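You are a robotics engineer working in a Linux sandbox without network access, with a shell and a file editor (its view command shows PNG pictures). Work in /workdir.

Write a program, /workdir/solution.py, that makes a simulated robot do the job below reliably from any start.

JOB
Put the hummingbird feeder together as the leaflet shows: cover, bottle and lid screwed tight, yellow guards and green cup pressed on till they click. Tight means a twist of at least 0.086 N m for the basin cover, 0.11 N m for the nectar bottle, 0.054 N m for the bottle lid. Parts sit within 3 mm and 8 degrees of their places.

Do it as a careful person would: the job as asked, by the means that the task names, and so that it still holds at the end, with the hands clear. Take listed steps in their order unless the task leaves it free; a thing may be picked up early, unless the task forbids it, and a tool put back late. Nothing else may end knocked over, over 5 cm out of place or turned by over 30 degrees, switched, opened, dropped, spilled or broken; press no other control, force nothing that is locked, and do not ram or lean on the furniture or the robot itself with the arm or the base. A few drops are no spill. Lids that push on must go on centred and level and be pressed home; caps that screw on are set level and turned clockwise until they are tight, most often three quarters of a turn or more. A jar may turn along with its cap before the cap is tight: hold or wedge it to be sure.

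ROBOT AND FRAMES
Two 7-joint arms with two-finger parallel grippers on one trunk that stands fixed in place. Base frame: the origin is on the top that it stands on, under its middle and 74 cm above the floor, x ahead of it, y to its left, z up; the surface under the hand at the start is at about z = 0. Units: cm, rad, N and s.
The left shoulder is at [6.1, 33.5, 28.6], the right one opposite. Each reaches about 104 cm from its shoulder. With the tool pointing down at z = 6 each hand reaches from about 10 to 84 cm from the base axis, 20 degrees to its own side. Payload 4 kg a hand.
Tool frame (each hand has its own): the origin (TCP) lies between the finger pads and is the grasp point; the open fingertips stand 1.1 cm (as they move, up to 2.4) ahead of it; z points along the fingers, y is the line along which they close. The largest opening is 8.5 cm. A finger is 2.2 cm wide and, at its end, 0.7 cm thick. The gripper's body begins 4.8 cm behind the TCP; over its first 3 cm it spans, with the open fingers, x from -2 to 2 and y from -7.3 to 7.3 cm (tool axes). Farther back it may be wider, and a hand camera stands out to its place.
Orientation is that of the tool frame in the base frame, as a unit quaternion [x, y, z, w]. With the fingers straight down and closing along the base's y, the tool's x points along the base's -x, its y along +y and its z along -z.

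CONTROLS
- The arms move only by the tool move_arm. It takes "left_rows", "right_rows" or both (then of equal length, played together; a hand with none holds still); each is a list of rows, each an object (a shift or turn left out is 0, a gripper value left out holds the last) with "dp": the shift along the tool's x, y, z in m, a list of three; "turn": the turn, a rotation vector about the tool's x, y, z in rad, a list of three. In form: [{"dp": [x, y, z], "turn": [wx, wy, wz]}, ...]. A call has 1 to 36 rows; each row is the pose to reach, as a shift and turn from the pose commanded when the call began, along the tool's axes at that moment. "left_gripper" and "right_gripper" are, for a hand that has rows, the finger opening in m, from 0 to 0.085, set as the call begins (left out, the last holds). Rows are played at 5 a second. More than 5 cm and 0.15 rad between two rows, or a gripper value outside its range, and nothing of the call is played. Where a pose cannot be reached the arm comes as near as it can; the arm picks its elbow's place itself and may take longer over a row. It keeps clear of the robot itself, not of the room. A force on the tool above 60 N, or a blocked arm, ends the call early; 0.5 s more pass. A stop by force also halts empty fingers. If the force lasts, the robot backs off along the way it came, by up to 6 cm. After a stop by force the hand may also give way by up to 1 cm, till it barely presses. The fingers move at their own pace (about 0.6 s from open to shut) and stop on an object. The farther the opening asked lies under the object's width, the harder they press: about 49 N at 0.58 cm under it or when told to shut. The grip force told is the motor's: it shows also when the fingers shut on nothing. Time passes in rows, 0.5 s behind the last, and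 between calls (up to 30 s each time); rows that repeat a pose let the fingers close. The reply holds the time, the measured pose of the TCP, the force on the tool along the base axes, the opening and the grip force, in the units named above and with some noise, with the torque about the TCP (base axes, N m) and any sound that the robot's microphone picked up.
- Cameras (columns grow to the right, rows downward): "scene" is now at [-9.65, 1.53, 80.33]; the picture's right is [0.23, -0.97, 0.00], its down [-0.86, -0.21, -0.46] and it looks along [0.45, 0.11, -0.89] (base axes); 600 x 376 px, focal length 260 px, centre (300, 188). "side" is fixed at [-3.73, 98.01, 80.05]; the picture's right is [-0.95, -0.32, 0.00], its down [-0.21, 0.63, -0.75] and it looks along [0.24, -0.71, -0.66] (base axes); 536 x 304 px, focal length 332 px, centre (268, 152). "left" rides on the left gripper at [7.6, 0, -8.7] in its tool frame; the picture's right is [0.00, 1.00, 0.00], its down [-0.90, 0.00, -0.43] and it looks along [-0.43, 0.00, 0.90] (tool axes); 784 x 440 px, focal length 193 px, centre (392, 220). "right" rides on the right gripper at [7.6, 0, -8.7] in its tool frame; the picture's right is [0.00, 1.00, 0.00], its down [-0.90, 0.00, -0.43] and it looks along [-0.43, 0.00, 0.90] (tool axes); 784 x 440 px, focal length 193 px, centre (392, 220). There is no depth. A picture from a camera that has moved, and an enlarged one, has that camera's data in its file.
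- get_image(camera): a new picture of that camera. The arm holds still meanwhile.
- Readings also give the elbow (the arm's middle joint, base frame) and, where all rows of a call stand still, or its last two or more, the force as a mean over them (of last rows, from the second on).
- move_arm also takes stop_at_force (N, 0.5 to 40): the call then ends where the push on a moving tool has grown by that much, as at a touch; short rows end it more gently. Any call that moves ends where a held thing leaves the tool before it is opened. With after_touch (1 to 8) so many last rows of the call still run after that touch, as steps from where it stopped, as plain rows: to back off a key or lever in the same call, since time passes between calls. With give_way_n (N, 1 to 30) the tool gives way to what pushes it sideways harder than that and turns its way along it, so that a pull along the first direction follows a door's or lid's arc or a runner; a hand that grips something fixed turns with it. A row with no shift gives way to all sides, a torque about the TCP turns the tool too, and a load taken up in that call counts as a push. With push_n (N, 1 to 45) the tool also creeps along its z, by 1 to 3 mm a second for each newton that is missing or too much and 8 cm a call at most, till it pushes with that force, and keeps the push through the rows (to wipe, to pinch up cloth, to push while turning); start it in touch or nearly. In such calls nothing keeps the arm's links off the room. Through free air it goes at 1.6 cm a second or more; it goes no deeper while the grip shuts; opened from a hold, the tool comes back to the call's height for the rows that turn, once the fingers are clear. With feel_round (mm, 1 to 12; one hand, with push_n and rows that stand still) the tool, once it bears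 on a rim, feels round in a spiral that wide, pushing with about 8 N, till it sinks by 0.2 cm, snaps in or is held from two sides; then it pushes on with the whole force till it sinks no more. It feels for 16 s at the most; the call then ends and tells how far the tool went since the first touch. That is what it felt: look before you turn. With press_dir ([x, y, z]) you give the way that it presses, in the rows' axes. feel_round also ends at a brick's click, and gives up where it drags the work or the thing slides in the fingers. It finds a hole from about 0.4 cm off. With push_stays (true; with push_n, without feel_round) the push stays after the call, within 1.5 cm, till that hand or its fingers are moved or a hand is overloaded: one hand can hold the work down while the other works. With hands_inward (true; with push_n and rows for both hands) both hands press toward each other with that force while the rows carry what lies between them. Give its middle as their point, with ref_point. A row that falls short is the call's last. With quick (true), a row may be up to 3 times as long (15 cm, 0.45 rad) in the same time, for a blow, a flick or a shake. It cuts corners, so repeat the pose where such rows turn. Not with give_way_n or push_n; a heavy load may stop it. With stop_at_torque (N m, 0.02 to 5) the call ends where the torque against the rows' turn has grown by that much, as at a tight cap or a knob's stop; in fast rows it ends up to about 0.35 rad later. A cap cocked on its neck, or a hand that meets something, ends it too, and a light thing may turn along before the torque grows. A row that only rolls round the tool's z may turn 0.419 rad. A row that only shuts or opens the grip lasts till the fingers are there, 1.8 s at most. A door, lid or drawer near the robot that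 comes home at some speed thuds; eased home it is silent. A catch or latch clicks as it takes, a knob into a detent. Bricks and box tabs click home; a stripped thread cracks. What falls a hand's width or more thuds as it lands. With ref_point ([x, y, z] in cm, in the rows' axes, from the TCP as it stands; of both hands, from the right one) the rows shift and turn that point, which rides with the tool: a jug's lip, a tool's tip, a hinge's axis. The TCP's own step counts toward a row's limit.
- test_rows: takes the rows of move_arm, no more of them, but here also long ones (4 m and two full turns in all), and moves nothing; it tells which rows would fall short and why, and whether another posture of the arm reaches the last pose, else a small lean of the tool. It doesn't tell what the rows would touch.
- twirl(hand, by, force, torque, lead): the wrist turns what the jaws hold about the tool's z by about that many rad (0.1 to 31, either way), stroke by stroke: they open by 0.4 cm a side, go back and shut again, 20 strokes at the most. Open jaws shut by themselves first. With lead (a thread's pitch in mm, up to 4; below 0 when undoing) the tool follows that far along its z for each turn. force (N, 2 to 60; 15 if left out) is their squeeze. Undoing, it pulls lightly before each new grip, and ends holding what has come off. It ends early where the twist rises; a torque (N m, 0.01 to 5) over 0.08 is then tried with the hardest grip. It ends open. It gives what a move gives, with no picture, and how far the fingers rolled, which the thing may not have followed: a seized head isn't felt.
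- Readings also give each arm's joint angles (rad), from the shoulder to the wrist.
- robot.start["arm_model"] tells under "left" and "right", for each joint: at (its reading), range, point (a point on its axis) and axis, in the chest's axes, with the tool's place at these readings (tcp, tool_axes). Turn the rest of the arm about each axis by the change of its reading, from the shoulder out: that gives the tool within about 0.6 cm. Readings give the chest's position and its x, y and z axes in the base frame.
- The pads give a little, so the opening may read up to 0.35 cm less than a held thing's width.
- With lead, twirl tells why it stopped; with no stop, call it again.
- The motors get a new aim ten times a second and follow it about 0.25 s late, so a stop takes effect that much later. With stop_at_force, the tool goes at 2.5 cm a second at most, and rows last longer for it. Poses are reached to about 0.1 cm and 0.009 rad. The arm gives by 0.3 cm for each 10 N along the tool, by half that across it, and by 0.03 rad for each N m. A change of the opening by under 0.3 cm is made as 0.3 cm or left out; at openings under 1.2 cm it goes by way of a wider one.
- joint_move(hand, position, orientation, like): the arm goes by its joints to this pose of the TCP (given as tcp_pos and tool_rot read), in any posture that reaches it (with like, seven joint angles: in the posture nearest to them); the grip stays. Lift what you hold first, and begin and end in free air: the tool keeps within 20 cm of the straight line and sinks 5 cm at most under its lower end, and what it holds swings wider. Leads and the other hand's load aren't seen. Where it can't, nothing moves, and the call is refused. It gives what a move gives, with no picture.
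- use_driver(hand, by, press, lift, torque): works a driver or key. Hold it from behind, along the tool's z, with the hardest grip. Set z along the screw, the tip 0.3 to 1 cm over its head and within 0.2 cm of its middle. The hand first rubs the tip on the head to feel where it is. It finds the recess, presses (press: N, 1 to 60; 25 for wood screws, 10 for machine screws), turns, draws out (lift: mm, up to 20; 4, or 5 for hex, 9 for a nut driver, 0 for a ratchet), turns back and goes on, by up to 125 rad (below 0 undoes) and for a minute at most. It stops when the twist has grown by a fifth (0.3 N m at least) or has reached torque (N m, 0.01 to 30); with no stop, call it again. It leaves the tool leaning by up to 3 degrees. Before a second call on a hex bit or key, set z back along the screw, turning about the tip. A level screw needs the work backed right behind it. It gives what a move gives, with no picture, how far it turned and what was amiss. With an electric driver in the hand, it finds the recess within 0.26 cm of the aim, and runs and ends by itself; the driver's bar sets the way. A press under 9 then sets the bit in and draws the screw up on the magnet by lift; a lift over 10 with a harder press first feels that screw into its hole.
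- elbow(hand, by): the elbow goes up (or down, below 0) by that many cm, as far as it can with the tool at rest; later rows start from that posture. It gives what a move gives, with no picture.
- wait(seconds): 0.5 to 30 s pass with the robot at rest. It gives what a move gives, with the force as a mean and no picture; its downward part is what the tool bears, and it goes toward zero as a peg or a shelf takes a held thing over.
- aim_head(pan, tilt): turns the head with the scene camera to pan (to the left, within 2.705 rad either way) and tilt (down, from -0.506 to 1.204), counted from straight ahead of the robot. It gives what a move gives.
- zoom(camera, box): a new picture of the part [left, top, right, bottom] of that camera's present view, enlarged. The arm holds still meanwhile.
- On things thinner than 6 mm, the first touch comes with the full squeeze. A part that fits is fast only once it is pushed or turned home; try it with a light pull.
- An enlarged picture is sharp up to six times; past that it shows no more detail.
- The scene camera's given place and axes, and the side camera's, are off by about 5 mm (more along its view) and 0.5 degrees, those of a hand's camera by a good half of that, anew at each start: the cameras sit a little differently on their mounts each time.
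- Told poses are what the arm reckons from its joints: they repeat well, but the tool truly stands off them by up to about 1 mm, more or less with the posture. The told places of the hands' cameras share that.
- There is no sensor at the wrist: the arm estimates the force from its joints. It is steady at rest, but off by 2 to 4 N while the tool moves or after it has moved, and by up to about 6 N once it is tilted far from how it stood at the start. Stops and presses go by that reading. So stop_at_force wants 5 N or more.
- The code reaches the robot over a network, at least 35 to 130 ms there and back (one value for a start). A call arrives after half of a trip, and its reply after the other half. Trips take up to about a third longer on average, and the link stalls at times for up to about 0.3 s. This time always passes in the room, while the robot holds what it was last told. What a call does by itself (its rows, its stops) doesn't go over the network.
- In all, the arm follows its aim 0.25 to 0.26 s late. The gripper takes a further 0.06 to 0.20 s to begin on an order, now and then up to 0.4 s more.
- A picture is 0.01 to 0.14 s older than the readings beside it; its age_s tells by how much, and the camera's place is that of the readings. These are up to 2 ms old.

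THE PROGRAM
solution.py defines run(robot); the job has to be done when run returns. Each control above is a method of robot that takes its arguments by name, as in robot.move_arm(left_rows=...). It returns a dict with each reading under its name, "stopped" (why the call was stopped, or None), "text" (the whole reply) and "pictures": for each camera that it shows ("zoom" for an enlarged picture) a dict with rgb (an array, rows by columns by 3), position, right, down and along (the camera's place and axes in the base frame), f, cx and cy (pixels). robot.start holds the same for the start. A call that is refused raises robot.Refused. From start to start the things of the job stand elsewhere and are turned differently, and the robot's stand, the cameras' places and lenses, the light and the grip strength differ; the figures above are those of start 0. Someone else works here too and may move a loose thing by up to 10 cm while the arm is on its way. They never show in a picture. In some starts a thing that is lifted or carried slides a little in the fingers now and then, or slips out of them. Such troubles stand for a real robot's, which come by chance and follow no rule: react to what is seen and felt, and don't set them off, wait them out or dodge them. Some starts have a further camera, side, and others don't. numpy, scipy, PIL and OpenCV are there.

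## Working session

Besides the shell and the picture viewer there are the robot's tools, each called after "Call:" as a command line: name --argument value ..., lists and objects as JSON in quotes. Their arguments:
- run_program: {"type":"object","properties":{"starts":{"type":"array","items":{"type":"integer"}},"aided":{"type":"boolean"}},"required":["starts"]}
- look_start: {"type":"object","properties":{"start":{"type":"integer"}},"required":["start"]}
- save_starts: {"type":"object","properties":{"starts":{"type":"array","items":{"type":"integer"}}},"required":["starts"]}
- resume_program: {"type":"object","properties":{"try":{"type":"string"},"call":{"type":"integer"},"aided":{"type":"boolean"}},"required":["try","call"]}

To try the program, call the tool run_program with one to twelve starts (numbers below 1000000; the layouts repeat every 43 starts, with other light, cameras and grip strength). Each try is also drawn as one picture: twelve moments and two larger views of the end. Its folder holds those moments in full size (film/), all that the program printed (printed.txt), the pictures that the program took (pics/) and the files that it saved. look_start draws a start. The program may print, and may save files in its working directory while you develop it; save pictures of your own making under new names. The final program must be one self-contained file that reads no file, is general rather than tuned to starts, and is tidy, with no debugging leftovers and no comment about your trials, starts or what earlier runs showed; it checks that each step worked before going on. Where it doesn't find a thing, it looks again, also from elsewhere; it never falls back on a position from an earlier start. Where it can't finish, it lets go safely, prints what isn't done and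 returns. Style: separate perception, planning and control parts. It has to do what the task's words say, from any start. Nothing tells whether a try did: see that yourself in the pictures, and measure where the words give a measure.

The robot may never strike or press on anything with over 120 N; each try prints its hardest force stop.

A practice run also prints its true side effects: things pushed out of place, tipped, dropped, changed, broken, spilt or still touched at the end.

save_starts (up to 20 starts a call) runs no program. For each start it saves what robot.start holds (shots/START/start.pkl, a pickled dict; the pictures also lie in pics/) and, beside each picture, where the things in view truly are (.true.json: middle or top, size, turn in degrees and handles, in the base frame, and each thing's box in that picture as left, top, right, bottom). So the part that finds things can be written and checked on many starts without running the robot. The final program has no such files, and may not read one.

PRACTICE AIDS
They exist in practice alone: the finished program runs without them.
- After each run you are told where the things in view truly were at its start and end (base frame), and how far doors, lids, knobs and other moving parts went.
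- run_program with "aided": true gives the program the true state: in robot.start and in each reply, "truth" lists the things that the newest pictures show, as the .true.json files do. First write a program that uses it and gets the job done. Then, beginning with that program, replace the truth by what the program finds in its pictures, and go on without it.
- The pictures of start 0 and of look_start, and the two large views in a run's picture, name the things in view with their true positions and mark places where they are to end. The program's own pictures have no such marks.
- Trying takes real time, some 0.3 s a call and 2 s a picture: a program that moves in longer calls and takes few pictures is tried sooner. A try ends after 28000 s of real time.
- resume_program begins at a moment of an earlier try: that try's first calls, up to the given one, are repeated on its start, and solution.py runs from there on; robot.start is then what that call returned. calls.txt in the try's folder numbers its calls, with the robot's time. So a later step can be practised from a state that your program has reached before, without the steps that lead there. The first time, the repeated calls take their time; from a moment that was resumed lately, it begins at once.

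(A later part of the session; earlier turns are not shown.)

```bash
cd /workdir && cat src/50_control.py src/45_planner.py | head -c 29000
```

```text
# ======================================================================================
# Control: the link to the robot, the arms and the cameras
# ======================================================================================

class Trouble(Exception):
    """A step did not work out."""


class Refusal(Trouble):
    """The robot would not do what it was asked."""


class Slip(Trouble):
    """What a hand held has left it."""


class Link:
    """Calls the robot, and keeps its latest readings and a count of the clicks that it heard."""

    def __init__(self, robot):
        self.robot, self.readings = robot, dict(robot.start)
        self.clicks = 0

    def call(self, control, **arguments):
        try:
            reply = getattr(self.robot, control)(**arguments)
        except self.robot.Refused as refusal:
            raise Refusal(f"{control} was refused: {refusal}") from refusal
        self.readings.update(reply)
        self.clicks += any(line.startswith("heard") and ("snap" in line or "click" in line)
                           for line in reply["text"].splitlines())
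        return reply


class Arm:
    """The motions of one arm."""

    def __init__(self, link, hand):
        self.link, self.hand = link, hand
        self.kinematics = Kinematics(link.readings["arm_model"][hand], shift(*link.readings["chest position"]))
        self.bumps, self.carrying = [], False

    def reading(self, name):
        return np.array(self.link.readings[f"{self.hand}_{name}"], float)

    @property
    def pose(self):
        pose = shift(*self.reading("tcp_pos"))
        pose[:3, :3] = Rotation.from_quat(self.reading("tool_rot")).as_matrix()
        return pose

    @property
    def joints(self):
        return self.reading("joint angles")

    @property
    def opening(self):
        return float(self.reading("grip_width"))

    def step_to(self, pose):
        """The shift and the turn from the tool to a pose, along the tool's axes."""
        way = inverse(self.pose) @ pose
        return np.append(way[:3, 3], rotation_vector(way))

    def rows(self, steps):
        return {f"{self.hand}_rows": [{"dp": (step[:3] / 100).tolist(), "turn": step[3:].tolist()} for step in steps]}

    def aim(self, posture, pose):
        return {"hand": self.hand, "position": pose[:3, 3].tolist(), "like": posture.tolist(),
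                "orientation": Rotation.from_matrix(pose[:3, :3]).as_quat().tolist()}

    def move(self, control, **arguments):
        """Makes a move and tells whether it was stopped. An arm that meets the room goes back."""
        posture, pose = self.joints, self.pose
        reply = self.link.call(control, **arguments)
        if "leant on" in reply["text"] or "outside" in (reply["stopped"] or ""):
            self.bumps.append(self.joints)
            if control == "joint_move":
                self.link.call(control, **self.aim(posture, pose))
            else:
                self.link.call(control, **self.rows(np.outer(np.arange(1, 25) / 24, self.step_to(pose))))
            raise Trouble(f"the {self.hand} arm met something")
        if self.carrying and "left the tool" in (reply["stopped"] or ""):
            self.carrying = False
            raise Slip(f"what the {self.hand} hand held slipped out of it")
        return bool(reply["stopped"])

    def play(self, steps, opening=None, **options):
        """Plays rows of (shift, turn) and tells whether they were stopped."""
        if opening is not None:
            options[f"{self.hand}_gripper"] = float(np.clip(opening, 0, FULL_OPENING)) / 100
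        return self.move("move_arm", **self.rows(steps), **options)

    def stay(self, rows, **options):
        return self.play(np.zeros((rows, 6)), **options)

    def glide(self, pose, pace=2.5, **options):
        """Goes straight to a pose, by about pace a row."""
        step = self.step_to(pose)
        rows = min(36, 1 + int(max(norm(step[:3]) / pace, norm(step[3:]) / 0.13)))
        return self.play(np.outer(np.arange(1, rows + 1) / rows, step), **options)

    def feel_to(self, pose, pace=0.4, force=8.0):
        """Goes straight toward a pose until it touches something, and tells how far it fell short.
        The force reading is coarse, so a touch counts only if it repeats."""
        short = np.inf
        for _ in range(4):
            stopped = self.glide(pose, pace, stop_at_force=force)
            before, short = short, norm(self.step_to(pose)[:3])
            if not stopped or before - short < 0.15:
                break
        return short

    def settle(self, pose, lead):
        """Brings the point at lead ahead of the TCP finely into place. The joints stick a little,
        so each correction comes with a dwindling wobble."""
        self.glide(pose, 1.0)
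        for attempt in range(10):
            step = self.step_to(pose)
            if norm((step[:3] + np.cross(step[3:], lead * UP))[:2]) < 0.035 + 0.003 * attempt * np.sqrt(lead):
                return
            wobble = [0.06 * (4 - i) * heading(2.1 * i + attempt) for i in range(5)]
            self.play(step / 2 + np.pad(wobble, ((0, 0), (0, 3))))

    def roll(self, angle, pace, pause=0, **options):
        rows = 1 + int(abs(angle) / pace)
        angles = np.append(np.zeros(pause), np.arange(1, rows + 1) / rows * angle)
        return self.play(np.outer(angles, np.eye(6)[5]), **options)

    def swing(self, posture, pose=None):
        """Goes by the joints to a posture, or to a pose near it; in halves if the robot finds no way."""
        try:
            self.move("joint_move", **self.aim(posture, self.kinematics.forward(posture)[0][0] if pose is None else pose))
        except Refusal:
            if np.abs(posture - self.joints).max() < 0.4:
                raise
            self.swing((self.joints + posture) / 2)
            self.swing(posture, pose)

    def grip(self, opening):
        if abs(opening - self.opening) > 0.3:
            self.stay(2 + int(abs(opening - self.opening) / 1.5), opening=opening)

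    def ease_off(self):
        self.stay(3, push_n=3)


class Eyes:
    """Takes pictures, and makes views of them in which the robot and the leaflet are in the way."""

    def __init__(self, link, arms, scene):
        self.link, self.arms, self.scene = link, arms, scene
        pictures = link.readings["pictures"]
        self.sizes = {camera: np.array(pictures[camera]["rgb"].shape[1::-1])
                      for camera in ("scene", *HANDS, "side") if camera in pictures}
        self.lenses = {hand: View(pictures[hand]).moved(inverse(arms[hand].pose)) for hand in HANDS}
        self.mounts = {}

    def zoom(self, camera, low, high):
        frame = [int(value) for value in (*low, *high)]
        return self.link.call("zoom", camera=camera, box=frame)["pictures"]["zoom"]

    def zoom_on(self, hand, points):
        """A picture from a hand that frames some points, given in the tool frame."""
        size, pixels = self.sizes[hand], self.lenses[hand].project(points)
        low = np.clip(pixels.min(axis=0), 0, size - 60)
        return self.zoom(hand, low, np.clip(pixels.max(axis=0), low + 60, size))

    def calibrate(self, hand):
        """Learns from its view of the open fingers where on the hand the camera really sits."""
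        arm = self.arms[hand]
        if hand in self.mounts:
            return
        opening = arm.opening
        arm.grip(FULL_OPENING)
        view = View(self.zoom_on(hand, np.vstack(pad_linings(FULL_OPENING + 1.5)) * (2, 1, 1)))
        offset = fit_pads(view, arm.pose, arm.opening)
        if offset is not None:
            self.mounts[hand] = apply(inverse(arm.pose), view.place)[0] - offset
        arm.grip(opening)

    def view_of(self, camera, picture):
        view, robot = View(picture), list(TRUNK[:3])
        for hand, arm in self.arms.items():
            robot += arm.kinematics.capsules(arm.joints)[:1 if hand == camera else None]
            if hand == camera:
                view.place = apply(arm.pose, self.mounts.get(hand, self.lenses[hand].place))[0]
                view.hide(gripper_pieces(arm.opening), arm.pose, 0.003 if hand in self.mounts else 0.03)
        view.hide([capsule_piece(*capsule) for capsule in robot])
        self.scene.hide_leaflet(view)
        return view

    def frame(self, hand, points):
        """A close view of some points."""
        return self.view_of(hand, self.zoom_on(hand, apply(inverse(self.arms[hand].pose), points)))

    def look(self, hand, middle, radius, height=3.0):
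        """A close view of an upright cylinder of space."""
        return self.frame(hand, lathe((radius, 0), (radius, height), at=middle, sides=12))

    def glance(self, camera):
        return self.view_of(camera, self.link.call("get_image", camera=camera)["pictures"][camera])

    def panorama(self, camera, whole):
        """The table as far as a camera's whole view shows it, pieced together from four enlarged pictures."""
        points = apply(self.scene.table, level_grid(np.linspace(-1, 1, 41), 0).reshape(-1, 3) * (*TABLE_HALVES, 0))
        pixels = whole.project(points[whole.depth(points) > 1])
        pixels = pixels[whole.shows(pixels)]
        if len(pixels) < 20:
            return whole
        low = np.maximum(pixels.min(axis=0) - 8, 0).astype(int)
        half = (np.minimum(pixels.max(axis=0) + 8, self.sizes[camera]).astype(int) - low) // 2
        tiles = [self.zoom(camera, low + half * at, low + half * at + half) for at in np.ndindex(2, 2)]
        centres = np.array([(tile["cx"], tile["cy"]) for tile in tiles])
        corners, size = np.int32(np.rint(centres[0] - centres)), self.sizes[camera]
        rgb = np.zeros((*(corners[-1] + size)[::-1], 3), np.float32)
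        for tile, (x, y) in zip(tiles, corners):
            middle = whole.centre + (size / 2 - (tile["cx"], tile["cy"])) * whole.focal / tile["f"]
            part = cv2.getRectSubPix(whole.rgb, tuple(np.int32(size * whole.focal / tile["f"])), tuple(middle))
            rgb[y:y + size[1], x:x + size[0]] = tile["rgb"] * part.mean(axis=(0, 1)) / tile["rgb"].mean(axis=(0, 1))
        return self.view_of(camera, {**tiles[0], "rgb": rgb})


# ======================================================================================
# Planning: grasps, places and routes
# ======================================================================================

# The trunk as capsules: foot, plate, pole and head.
TRUNK = [((0, 0, 0), (0, 0, 2), 5.0), ((-9, 0, 9.5), (4.5, 0, 9.5), 3.6), ((0, 0, 11), (-15, 0, 70), 1.8),
         ((-14, 0, 78), (-14, 0, 81), 8.0)]
# Joint angles, signs aside, with which an arm stands folded above its base, and its turn inward.
PARK = np.array([0.0, 0.05, 0.0, 0.4, 0.0, 1.95, 0.0])
PARK_TURN = {"left": 0.0, "right": 0.75}
SWIVELS = (0.0, -0.6, 0.6)
LOOK_GAP = 1.5
PUSH_OPENING, PUSH_LENGTH = 4.0, 7.0
LEANS = np.radians([0, 15, -15, 30, -30, 45, -45, 55, -55, 65, -65])


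@dataclass
class Move:
    """A way to take a thing. The grasp is the tool's pose in the thing's frame; goal is the
    pose in which to set it down, or None if it can go straight onto the feeder."""
    hand: str
    grasp: np.ndarray
    cost: float
    goal: np.ndarray = None


@dataclass
class Fitting:
    """How a part goes onto the feeder; heights are those of its underside.

    rim: where it first meets the feeder. landing: how low it gets once it has found its way.
    aside: how far it is held back and to one side, so that the camera sees past it.
    feel: how widely it may feel round for its way, in mm. thread: the turn that screws it home.
    press: the opening with which the fingertips press it till it clicks, and the height of that face on it.
    """
    rim: float
    landing: float
    aside: tuple
    feel: float = 0.0
    thread: float = 0.0
    press: tuple = ()

    def lookout(self, tools):
        """The poses from which to look at the seat, for tool poses over it at the table's level."""
        return shift(z=self.rim + LOOK_GAP) @ tools @ shift(-self.aside[0], self.aside[1])


FITTINGS = {
    RING: Fitting(3.45, 1.6, (7, 0)),
    COVER: Fitting(3.45, 2.97, (9, 0), feel=3, thread=2 * np.pi),
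    FLOWER: Fitting(5.4, 3.8, (2.2, 0), feel=4),
    GUARD: Fitting(5.4, 4.7, (1.5, 0), feel=2, press=(0.0, 1.4)),
    SEAL: Fitting(5.5, 3.8, (4, 0)),
    BOTTLE: Fitting(5.5, 5.0, (12, 0), feel=2, thread=4 * np.pi),
    LID: Fitting(16.7, 16.1, (6, 0), thread=2 * np.pi),
    MOAT: Fitting(18.2, 17.3, (4, 8), press=(3.9, 3.6)),
}


def over_seat(seat, grasp, yaw):
    """The upright tool pose that has the held thing's origin at the seat."""
    tool = pointing_down(seat, yaw)
    return tool @ shift(*-inverse(grasp)[:3, 3])


def opening_for(kind):
    """The opening with which the fingers pass over a part."""
    return 4.9 if kind is SEAL else kind.grip[2] + float(np.clip(0.3 * kind.grip[2], 0.85, 1.4))


def grasp_pose(point, floor, width, yaw, lean):
    """The tool pose whose pads hold the point and stay above the floor."""
    height, sine, cosine = point[2] - floor, abs(np.sin(lean)), np.cos(lean)
    aside = min(PAD_HALF_WIDTH, (height + 0.4 * sine) / (sine + cosine)) if lean else PAD_HALF_WIDTH
    depth = min((height - (aside - 0.2) * sine) / cosine, 1.9)
    pose = pointing_down(point, yaw, lean)
    return pose @ shift(x=-np.sign(lean) * (PAD_HALF_WIDTH - aside), z=depth - tip_reach(width))


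def margins(thing):
    """By how much the fingertips may stay higher than usual, to pass over what a stray part lies against."""
    return np.arange(0, min(thing.kind.height / 2, 0.7), 0.3) if thing.astray else np.zeros(1)


def end_grasps(thing, scene):
    """The fingers pass over the end that is up."""
    kind, pose = thing.kind, thing.pose
    radius, height, width, floor = kind.grip
    if pose[2, 2] < 0:
        pose, height, floor = pose @ upside_down(kind), kind.height - height, max(kind.height - height - 0.7, 0)
    yaws = np.arange(24) * np.pi / 12
    if kind is FLOWER:
        yaws = yaws[::4]
    elif kind is RING:
        yaws = yaws[np.abs(wrap(yaws, np.pi / 2)) > 0.4]
    elif kind is SEAL and not thing.astray and thing.place[2] > 1 and scene.loose(BLOCK):
        yaws = yaw_of(scene.loose(BLOCK)[0].pose) - yaw_of(pose) + np.array([-0.5, 0.5]) * np.pi
    floors = max(floor, 0.1 - pose[2, 3]) + margins(thing)
    return [pose @ grasp_pose(height * UP + radius * heading(yaw + side * np.pi / 2), lowest, width, yaw, lean)
            for yaw in yaws for side in ((-1, 1) if radius else (1,)) for lean in LEANS for lowest in floors]


def side_grasps(thing):
    """The fingers close across the axis, or also along it on a guard, which is as long as it is wide.
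    Round a thick part they may be rolled to one side."""
    kind, axis = thing.kind, thing.pose[:3, 2]
    _, height, width, _ = kind.grip
    tools = []
    for station in {BOTTLE: (9.7, 8.2, 6.3), GUARD: (0.95,)}.get(kind, (min(height, kind.height / 2),)):
        point = thing.place + station * axis
        for roll in (0.0, -0.3, 0.3) if width > 4 else (0.0,):
            floor = max(point[2] - kind.radius, 0) + 0.15 + (opening_for(kind) / 2 + 0.9) * abs(roll)
            rolled = shift(*point) @ turn(*roll * axis) @ shift(*-point)
            tools += [rolled @ grasp_pose(point, floor + higher, width, azimuth(axis) + yaw, lean)
                      for yaw in (0, np.pi) for lean in LEANS for higher in margins(thing)[:2]]
    if kind is GUARD:
        tools += [grasp_pose(thing.middle, thing.middle[2] - 0.6 + higher, width, azimuth(axis) + yaw, lean)
                  for yaw in (-np.pi / 2, np.pi / 2) for lean in LEANS for higher in margins(thing)[:2]]
    return tools


def grasps(thing, scene):
    """All ways to hold a thing, as tool poses."""
    level = abs(thing.pose[2, 2])
    return np.array((end_grasps(thing, scene) if level > 0.5 else []) + (side_grasps(thing) if level < 0.9 else []))


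def laid_down(kind, grasp):
    """The attitude in which a held thing lies on its side with the tool as nearly upright as can be."""
    tilt, height = kind.on_side
    downward = grasp[:3, 2] + 0.01 * grasp[:3, 0]
    return shift(z=height) @ turn(y=tilt) @ turn(z=-azimuth(downward))


def finger_lift(tool, kind):
    """How much higher than this pose the tool has to stay to keep its fingertips off the table."""
    spheres = finger_spheres(kind.grip[2])
    return max(0.05 - (apply(tool, spheres[:, :3])[:, 2] - spheres[:, 3]).min(), 0.0)


def lets_down(tool, kind):
    """Whether a part can be set down on the table with the tool in this pose."""
    return lean_of(tool) < np.radians(76) and abs(tool[2, 1]) < 0.35 and finger_lift(tool, kind) < 0.9


def lean_of(tools):
    return np.arccos(np.clip(-tools[..., 2, 2], -1, 1))


def backed_off(tools, rise):
    """Tool poses raised along the way by which they are approached."""
    way = UP - tools[..., :3, 2]
    raised = tools.copy()
    raised[..., :3, 3] += rise * way / way[..., 2:]
    return raised


def hover_height(thing):
    """How far above its grasp the hand waits for a last look at a thing."""
    return 6.0 if thing.upright else 7.0


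class Planner:
    """Chooses among poses by reach and by room. It reads the arms' postures but moves nothing."""

    def __init__(self, scene, arms):
        self.scene, self.arms, self.misses = scene, arms, []
        self.parked = {hand: arms[hand].kinematics.capsules(self.park_posture(hand)) for hand in HANDS}

    def park_posture(self, hand):
        return self.arms[hand].kinematics.signs * (PARK + np.eye(7)[0] * PARK_TURN[hand])

    def gaps(self, hand, q, opening, load=None, target=None):
        """For each posture, the least room around the arm.

        load: points of what the hand holds, in the tool frame.
        target: the thing that it takes or sets down, so that fingers and load may be on the table.
        """
        kinematics = self.arms[hand].kinematics
        tools, joints, _ = kinematics.forward(q)
        front = finger_spheres(opening)
        if load is not None:
            front = np.vstack([front, np.pad(load, ((0, 0), (0, 1)))])
        local = np.vstack([front, hand_spheres(opening)])
        along = np.linspace(0, 1, 6)[:, None]
        links = [joints[:, None, a] * (1 - along) + joints[:, None, b] * along for a, b in ((1, 3), (3, 5))]
        centres = np.concatenate([apply(tools, local[:, :3]), links[0][:, 2:], links[1][:, 1:]], axis=1)
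        radii = np.append(local[:, 3], np.full(9, LINK_RADIUS))
        is_front = np.arange(len(radii)) < len(front)

        room = np.minimum(self.scene.leaflet_distance(centres) - 1.5, self.scene.wall_distance(centres))
        for a, b, radius in TRUNK + self.parked[HANDS[hand == "left"]]:
            room = np.minimum(room, segment_distance(centres, np.array(a), np.array(b)) - radius - 0.8)
        base = segment_distance(centres[:, :len(local)], kinematics.shoulder * (1, 1, 0), kinematics.shoulder + 8 * UP)
        room[:, :len(local)] = np.minimum(room[:, :len(local)], base - LINK_RADIUS - 0.8)
        on_table = is_front & (centres[..., 2] - radii > -0.15) & (target is not None)
        room = np.minimum(room, np.where(on_table, np.inf, centres[..., 2]))
        for thing in self.scene.obstacles() + self.scene.pegs():
            near = norm(centres - thing.middle) - radii < thing.kind.radius + thing.kind.height / 2 + 4
            near &= ~(is_front & (thing is target or target is not None and {thing.kind, target.kind} == {SEAL, BLOCK}))
            room[near] = np.minimum(room[near], thing.distance(centres[near]))
        return (room - radii).min(axis=1)

    def assess(self, hand, stages, opening, load=None, target=None, least=0.15):
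        """Postures and costs for candidates that each pass through several tool poses.

        stages: stacks of poses, one for each stage; the postures are those of the first.
        """
        kinematics = self.arms[hand].kinematics
        postures, costs = np.zeros((len(stages[0]), 7)), np.full(len(stages[0]), np.inf)
        for swivel in SWIVELS:
            wrist = stages[0][:, :3, 3] - kinematics.hand * stages[0][:, :3, 2] - kinematics.shoulder
            chosen = np.flatnonzero((costs > 3 * abs(swivel)) & (np.abs(norm(wrist) - 48) < 27))
            if not len(chosen):
                continue
            q, first, cost = kinematics.seed(stages[0][chosen], swivel), None, np.zeros(len(chosen))
            for poses in stages:
                q, reached = kinematics.refine(q, poses[chosen])
                room, slack = self.gaps(hand, q, opening, load, target), kinematics.slack(q)
                strain = 0.8 * np.maximum(2.5 - room, 0) + 5 * np.maximum(0.3 - slack, 0)
                strain += 4 * np.maximum(0.35 - np.abs(q[:, 5]), 0)
                for bump in self.arms[hand].bumps:
                    strain += 30 * np.maximum(0.4 - np.abs(q - bump)[:, :4].max(axis=1), 0)
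                cost = np.maximum(cost, np.where(reached & (slack > 0.07) & (room > least), strain, np.inf))
                first = q if first is None else first
            better = cost + 3 * abs(swivel) < costs[chosen]
            postures[chosen[better]], costs[chosen[better]] = first[better], cost[better] + 3 * abs(swivel)
        return postures, costs

    def effort(self, hand, postures):
        """A small cost for how far the joints have to go."""
        return 0.35 * np.abs(postures - self.arms[hand].joints).max(axis=-1)

    def cheapest(self, stages, opening, extra=0.0):
        """The hand and the number of the candidate that passes through the stages best, or None."""
        costs = []
        for hand in HANDS:
            postures, strain = self.assess(hand, stages, opening)
            costs.append(strain + self.effort(hand, postures) + extra)
        side, number = np.unravel_index(np.argmin(costs), np.shape(costs))
        return (HANDS[side], number) if np.isfinite(np.min(costs)) else None

    def takes(self, thing, hands, upright_tool=False):
        """The feasible ways to take a thing, best first."""
        tools = grasps(thing, self.scene)
        if upright_tool:
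            tools = tools[lean_of(inverse(thing.pose) @ tools) < 0.01]
        if not len(tools):
            return []
        moves, extra = [], 1.5 * lean_of(tools) + 8 * np.abs(tools[:, 2, 1])
        for miss in inverse(np.reshape(self.misses, (-1, 1, 4, 4))) @ tools:
            extra += 2 * ((norm(miss[:, :3, 3]) < 1.2) & (np.abs(miss[:, 1, 1]) > 0.96))
        for hand in hands:
            stages = [backed_off(tools, share * hover_height(thing)) for share in (1, 0.4, 0)]
            postures, costs = self.assess(hand, stages, opening_for(thing.kind), None, thing, -0.1 if thing.astray else 0.15)
            costs += self.effort(hand, postures) + extra
            moves += [Move(hand, inverse(thing.pose) @ tools[i], costs[i]) for i in np.flatnonzero(np.isfinite(costs))]
        return sorted(moves, key=lambda move: move.cost)

    def floor_room(self, spots, ignored):
        """The distance from spots on the table to the nearest thing, and to the nearest fixture."""
        things = [t.floor_distance(spots) for t in self.scene.obstacles() if t not in ignored]
        fixtures = [norm((spots - s)[:, :2]) - LINK_RADIUS for s in self.scene.shoulders]
        fixtures += [norm(spots) - 7.5, self.scene.leaflet_distance(spots)]
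        return np.min(things + [np.full(len(spots), 99.0)], axis=0), np.min(fixtures, axis=0)

    def spots(self, inset):
        spots = level_grid(np.arange(-100, 100, 2.0), 0).reshape(-1, 3)
        return spots[self.scene.outside(spots) < -inset]

    def reach(self, hand, spots):
        return norm((spots - self.arms[hand].kinematics.shoulder)[..., :2])

    def sites(self, basin):
        """Places at which to build the feeder, the basin's own first, and their costs."""
        spots = np.vstack([basin.place * (1, 1, 0), self.spots(14)])
        moved = np.arange(len(spots)) > 0
        room, fixed_room = self.floor_room(spots, [basin] + self.scene.loose(RING))
        works = {hand: np.abs(self.reach(hand, spots) - 46.5) < 16.5 for hand in HANDS}
        cost = 1.5 * moved + 0.8 * np.maximum(12 - room, 0) + 0.4 * np.maximum(15 - fixed_room, 0)
        cost += 0.01 * norm(spots - basin.place)
        for thing in self.scene.things:
            if thing.kind not in (BASIN, BLOCK, BOTTLE, MOAT):
                handy = np.any([works[hand] & (abs(self.reach(hand, thing.place) - 48) < 22 + thing.kind.grip[0])
                                for hand in HANDS], axis=0)
                cost += (3.0 if thing.kind is SEAL else 1.0) * ~handy
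        fits = (room > 9.3) & (fixed_room > 11.5) & (works["left"] | works["right"]) & (spots[:, 0] > 5)
        fits &= ~moved | (self.floor_room(spots, [basin])[0] > 8)
        return spots, np.where(fits, cost, np.inf)

    @property
    def site_hands(self):
        """The hands that can work on the feeder."""
        if not self.scene.mounted:
            return HANDS
        off = {hand: abs(self.reach(hand, self.scene.site) - 46.5) for hand in HANDS}
        return [hand for hand in HANDS if off[hand] <= max(18, min(off.values()))]

    def clear_basin(self, basin):
        """A move that brings the basin to a better site, or None."""
        spots, costs = self.sites(basin)
        takes, better = self.takes(basin, HANDS, upright_tool=True), costs < costs[0]
        moves = [move for hand in HANDS for take in [take for take in takes if take.hand == hand][:2]
                 for move in self.set_downs(basin, take, np.eye(4), spots[better], 2 * costs[better])[:1]]
        return min(moves, key=lambda move: move.cost, default=None)

    def set_downs(self, thing, move, attitude, spots=None, spot_costs=0.0, most=300):
        """Moves that set a thing down in an attitude, turned any way, at handy spots; best first."""
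        kind, kinematics = thing.kind, self.arms[move.hand].kinematics
        lying, lift = tilt_of(attitude) > 0.3, finger_lift(attitude @ move.grasp, kind)
        if not lets_down(attitude @ move.grasp, kind):
            return []
        if spots is None:
            extent = np.hypot(kind.radius, kind.height / 2) if lying else kind.radius
            spots = self.spots(extent + 6)
            room = np.minimum(*self.floor_room(spots, [thing])) - extent
            if lying:
                handy = np.min([np.abs(self.reach(hand, spots) - 48) for hand in HANDS], axis=0) - 8
            else:
                handy = np.min([np.abs(self.reach(hand, spots) - 47) for hand in self.site_hands], axis=0) - 17
            spot_costs = 0.6 * np.maximum(6 - room, 0) + np.maximum(handy, 0) + 0.02 * norm(spots - thing.middle)
            spots, spot_costs = spots[room > 1.2], spot_costs[room > 1.2]
        centred = shift(*-(attitude[:3, 2] * kind.height / 2 + attitude[:3, 3]) * (1, 1, 0)) @ attitude
        goals = np.array([turn(z=yaw) @ centred for yaw in np.arange(12) * np.pi / 6])[None].repeat(len(spots), 0)
        goals[..., :3, 3] += spots[:, None]
        costs = (np.zeros((12, len(spots))) + spot_costs).T.ravel()
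        goals = goals.reshape(-1, 4, 4)
        tools = shift(z=lift) @ goals @ move.grasp
        wrist = tools[:, :3, 3] - kinematics.hand * tools[:, :3, 2]
        usable = (self.reach(move.hand, wrist) > 24) & (norm(wrist - kinematics.shoulder) < 70)
        usable = np.flatnonzero(usable & (self.scene.wall_distance(wrist) > LINK_RADIUS))
        chosen = usable[np.argsort(costs[usable], kind="stable")[:2 * most]]
        chosen = chosen[::max(1, len(chosen) // most)]
        if not len(chosen):
            return []
        stages = [backed_off(tools[chosen], rise) for rise in (5, 0)]
        _, strain = self.assess(move.hand, stages, opening_for(kind), target=thing)
        total = move.cost + strain + costs[chosen] + 1.5 * lean_of(tools[chosen]) + 3 * lift
        return [Move(move.hand, move.grasp, total[i], goals[chosen[i]])
                for i in np.argsort(total) if np.isfinite(total[i])]

    def shifts(self, thing, stand_up):
        """Moves that set a thing down in various other places, standing or on its side; best first."""
        def attitude(move):
            return np.eye(4) if stand_up else laid_down(thing.kind, move.grasp)

        def awkwardness(move):
            tool = attitude(move) @ move.grasp
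            if not lets_down(tool, thing.kind):
                return np.inf
            return 2.5 * lean_of(tool) + 3 * finger_lift(tool, thing.kind) - 0.4 * stand_up * move.grasp[2, 3]

        takes = sorted(self.takes(thing, HANDS), key=lambda move: move.cost + awkwardness(move))
        moves, distinct = [], []
        for hand in HANDS:
            for move in [move for move in takes if move.hand == hand][:3]:
                moves += self.set_downs(thing, move, attitude(move))[:60]
        for move in sorted(moves, key=lambda move: move.cost + 0.8 * awkwardness(move)):
            if all(norm(move.goal[:3, 3] - other.goal[:3, 3]) 
```

```bash
cd /workdir && cat src/50_control.py src/45_planner.py | tail -c +29001
```

```text
+ 8 * norm(move.goal[:3, 2] - other.goal[:3, 2]) > 7
                   for other in distinct):
                distinct.append(move)
        return distinct

    def next_move(self, thing, depth=3):
        """The first move of the shortest chain that ends with the thing upright under an upright
        tool of a hand that works at the site, or None."""
        for steps in range(depth):
            move = self.chain(thing, steps)
            if move:
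                return move
        return None

    def chain(self, thing, steps):
        if not steps:
            return next(iter(self.takes(thing, self.site_hands, upright_tool=True)), None)
        now = thing.pose
        for move in self.shifts(thing, stand_up=thing.upright or steps == 1)[:8]:
            thing.pose = move.goal
            leads_on = self.chain(thing, steps - 1)
            thing.pose = now
            if leads_on:
                return move
        return None

    def feeder_push(self, thing):
        """A hand and its tool's pose at the perch ring, from which a push along x takes the feeder
        away from a thing that lies too close to it; or None."""
        site = self.scene.site
        yaws = azimuth(site - thing.middle) + np.linspace(-1.1, 1.1, 9)
        ways = np.array([heading(yaw) for yaw in yaws])
        starts = np.array([pointing_down(site - (RING.radius + 2) * way + (1.85 + tip_reach(PUSH_OPENING)) * UP, yaw)
                           for way, yaw in zip(ways, yaws)])
        goals = site + PUSH_LENGTH * ways
        room, fixed_room = self.floor_room(goals, self.scene.mounted + [thing])
        crowding = np.maximum(12 - room, 0) + 2 * np.maximum(12 - fixed_room, 0) - 0.7 * thing.floor_distance(goals)
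        crowding += 2 * np.maximum(self.scene.outside(goals) + 12, 0)
        crowding += np.maximum(np.min([np.abs(self.reach(hand, goals) - 46.5) for hand in HANDS], axis=0) - 16, 0)
        choice = self.cheapest([shift(z=5) @ starts, starts], PUSH_OPENING, crowding)
        return choice and (choice[0], starts[choice[1]])

    def levelling(self, seal):
        """For a seal that hangs aslant on the neck: a hand, the pose in which it takes the seal by its sides,
        and that in which it has laid it level with the low side drawn against the neck; or None."""
        tilt, high = tilt_of(seal.pose), -unit(seal.pose[:3, 2] * (1, 1, 0))
        level = self.scene.site + 0.2 * high + (FITTINGS[SEAL].rim - 0.2) * UP
        motion = shift(*level) @ turn(*tilt * np.cross(UP, high)) @ shift(*-seal.middle)
        tools = np.array([pointing_down(seal.middle, azimuth(side * high), side * tilt / 2) for side in (1, -1)])
        tools = tools @ shift(z=0.5 - tip_reach(2 * SEAL.radius))
        stages = [shift(z=rise) @ poses for rise, poses in ((4, tools), (2, tools), (2, motion @ tools))]
        choice = self.cheapest(stages, opening_for(SEAL))
        return choice and (choice[0], tools[choice[1]], motion @ tools[choice[1]])

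    def posture_for(self, hand, pose, opening, load=None):
        """The best posture for a tool pose, or None."""
        postures, costs = self.assess(hand, [pose[None]], opening, load, least=-0.3)
        return postures[0] if np.isfinite(costs[0]) else None

    def viewpoint(self, place):
        """The hand and the tool's pose from which a camera best looks down on a place, or None."""
        poses = np.array([pointing_down(place + rise * UP, yaw) @ shift(x=-6) for rise in (10, 18, 28)
                          for yaw in np.arange(12) * np.pi / 6])
        choice = self.cheapest([poses], FULL_OPENING, 0.1 * poses[:, 2, 3])
        return choice and (choice[0], poses[choice[1]])

    def viewpoint_pair(self, place, least_rise):
        """A hand and two poses of its tool from which the camera looks down on a place from either side, or None."""
        rises, yaws = np.repeat(least_rise + np.array([0, 5, 12]), 12), np.tile(np.arange(12) * np.pi / 6, 3)
        pairs = [np.array([pointing_down(place + rise * UP, yaw) @ shift(-5, side * 0.4 * (rise + 9))
                           for rise, yaw in zip(rises, yaws)]) for side in (-1, 1)]
        choice = self.cheapest(pairs, FULL_OPENING, 0.2 * rises)
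        return choice and (choice[0], [poses[choice[1]] for poses in pairs])

    def delivery(self, hand, thing, grasp, seats, fitting, opening):
        """The tool's pose with the thing over one of the seats, at the table's level, or None."""
        kind, kinematics = thing.kind, self.arms[hand].kinematics
        middle = self.scene.site
        tools, extra = [], []
        for seat in seats:
            yaws = np.arange(24) * np.pi / 12
            if kind.count > 1:
                yaws = azimuth(middle - seat) + np.array([0, -0.3, 0.3, np.pi, np.pi - 0.3, np.pi + 0.3])
            elif kind is SEAL:
                yaws = azimuth(self.scene.ports()[0] - middle) + (np.arange(4) + 0.5) * np.pi / 2
            tools += [over_seat(seat, grasp, yaw) for yaw in yaws]
            extra += [0.6 * (1 - heading(yaw) @ unit((middle - seat) * (1, 1, 0))) * (kind.count > 1) for yaw in yaws]
        tools = np.array(tools)
        stages = [fitting.lookout(tools), shift(z=fitting.rim + LOOK_GAP) @ tools]
        postures, costs = self.assess(hand, stages, opening, apply(inverse(grasp), kind.surface))
        seated, reached = kinematics.refine(postures, shift(z=kind.seat) @ tools)
        costs += np.where(reached & (kinematics.slack(seated) > 0.07), 0, np.inf) + extra + self.effort(hand, postures)
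        if fitting.thread:
            costs += 1.5 * np.maximum(3.8 - kinematics.roll_room(seated, 1), 0)
            costs += 1.5 * np.maximum(0.8 - kinematics.roll_room(seated, -1), 0)
        return tools[np.argmin(costs)] if np.isfinite(costs.min()) else None

    def route(self, hand, goal, opening, load=None):
        """Postures by which an arm gets from where it is to the goal posture, or None."""
        kinematics, start = self.arms[hand].kinematics, self.arms[hand].joints
        ends = np.array([start, goal])
        room = self.gaps(hand, ends, opening, load)
        tools = kinematics.forward(ends)[0]
        inward = unit((kinematics.shoulder - tools[:, :3, 3]) * (1, 1, 0))
        options = [[]]
        for rise, back in ((3, 0), (7, 0), (13, 0), (22, 0), (7, 10), (15, 10), (25, 15), (35, 10)):
            raised = tools.copy()
            raised[:, :3, 3] += rise * UP + back * inward
            vias, reached = kinematics.refine(ends, raised, rounds=8)
            vias = list(vias[reached & (kinematics.slack(vias) > 0.03)])
            options += [[via] for via in vias] + [vias] * (len(vias) == 2)
        park = self.park_posture(hand)
        folded = [np.append(start[0], park[1:]), np.append(goal[0], park[1:])]
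        options += [vias[:1] + middle + vias[1:] for middle in (folded, [park]) for vias in options if len(vias) != 1]
        for vias in options:
            corners = [start, *vias, goal]
            path = np.vstack([np.linspace(a, b, 3 + int(np.abs(b - a).max() / 0.04))
                              for a, b in zip(corners, corners[1:])])
            from_ends = np.abs(path[:, None] - ends).max(axis=2)
            needed = np.minimum(2.0, (room - 0.25 + 4 * from_ends).min(axis=1))
            if np.all(self.gaps(hand, path, opening, load) > needed):
                return corners[1:]
        return None
```

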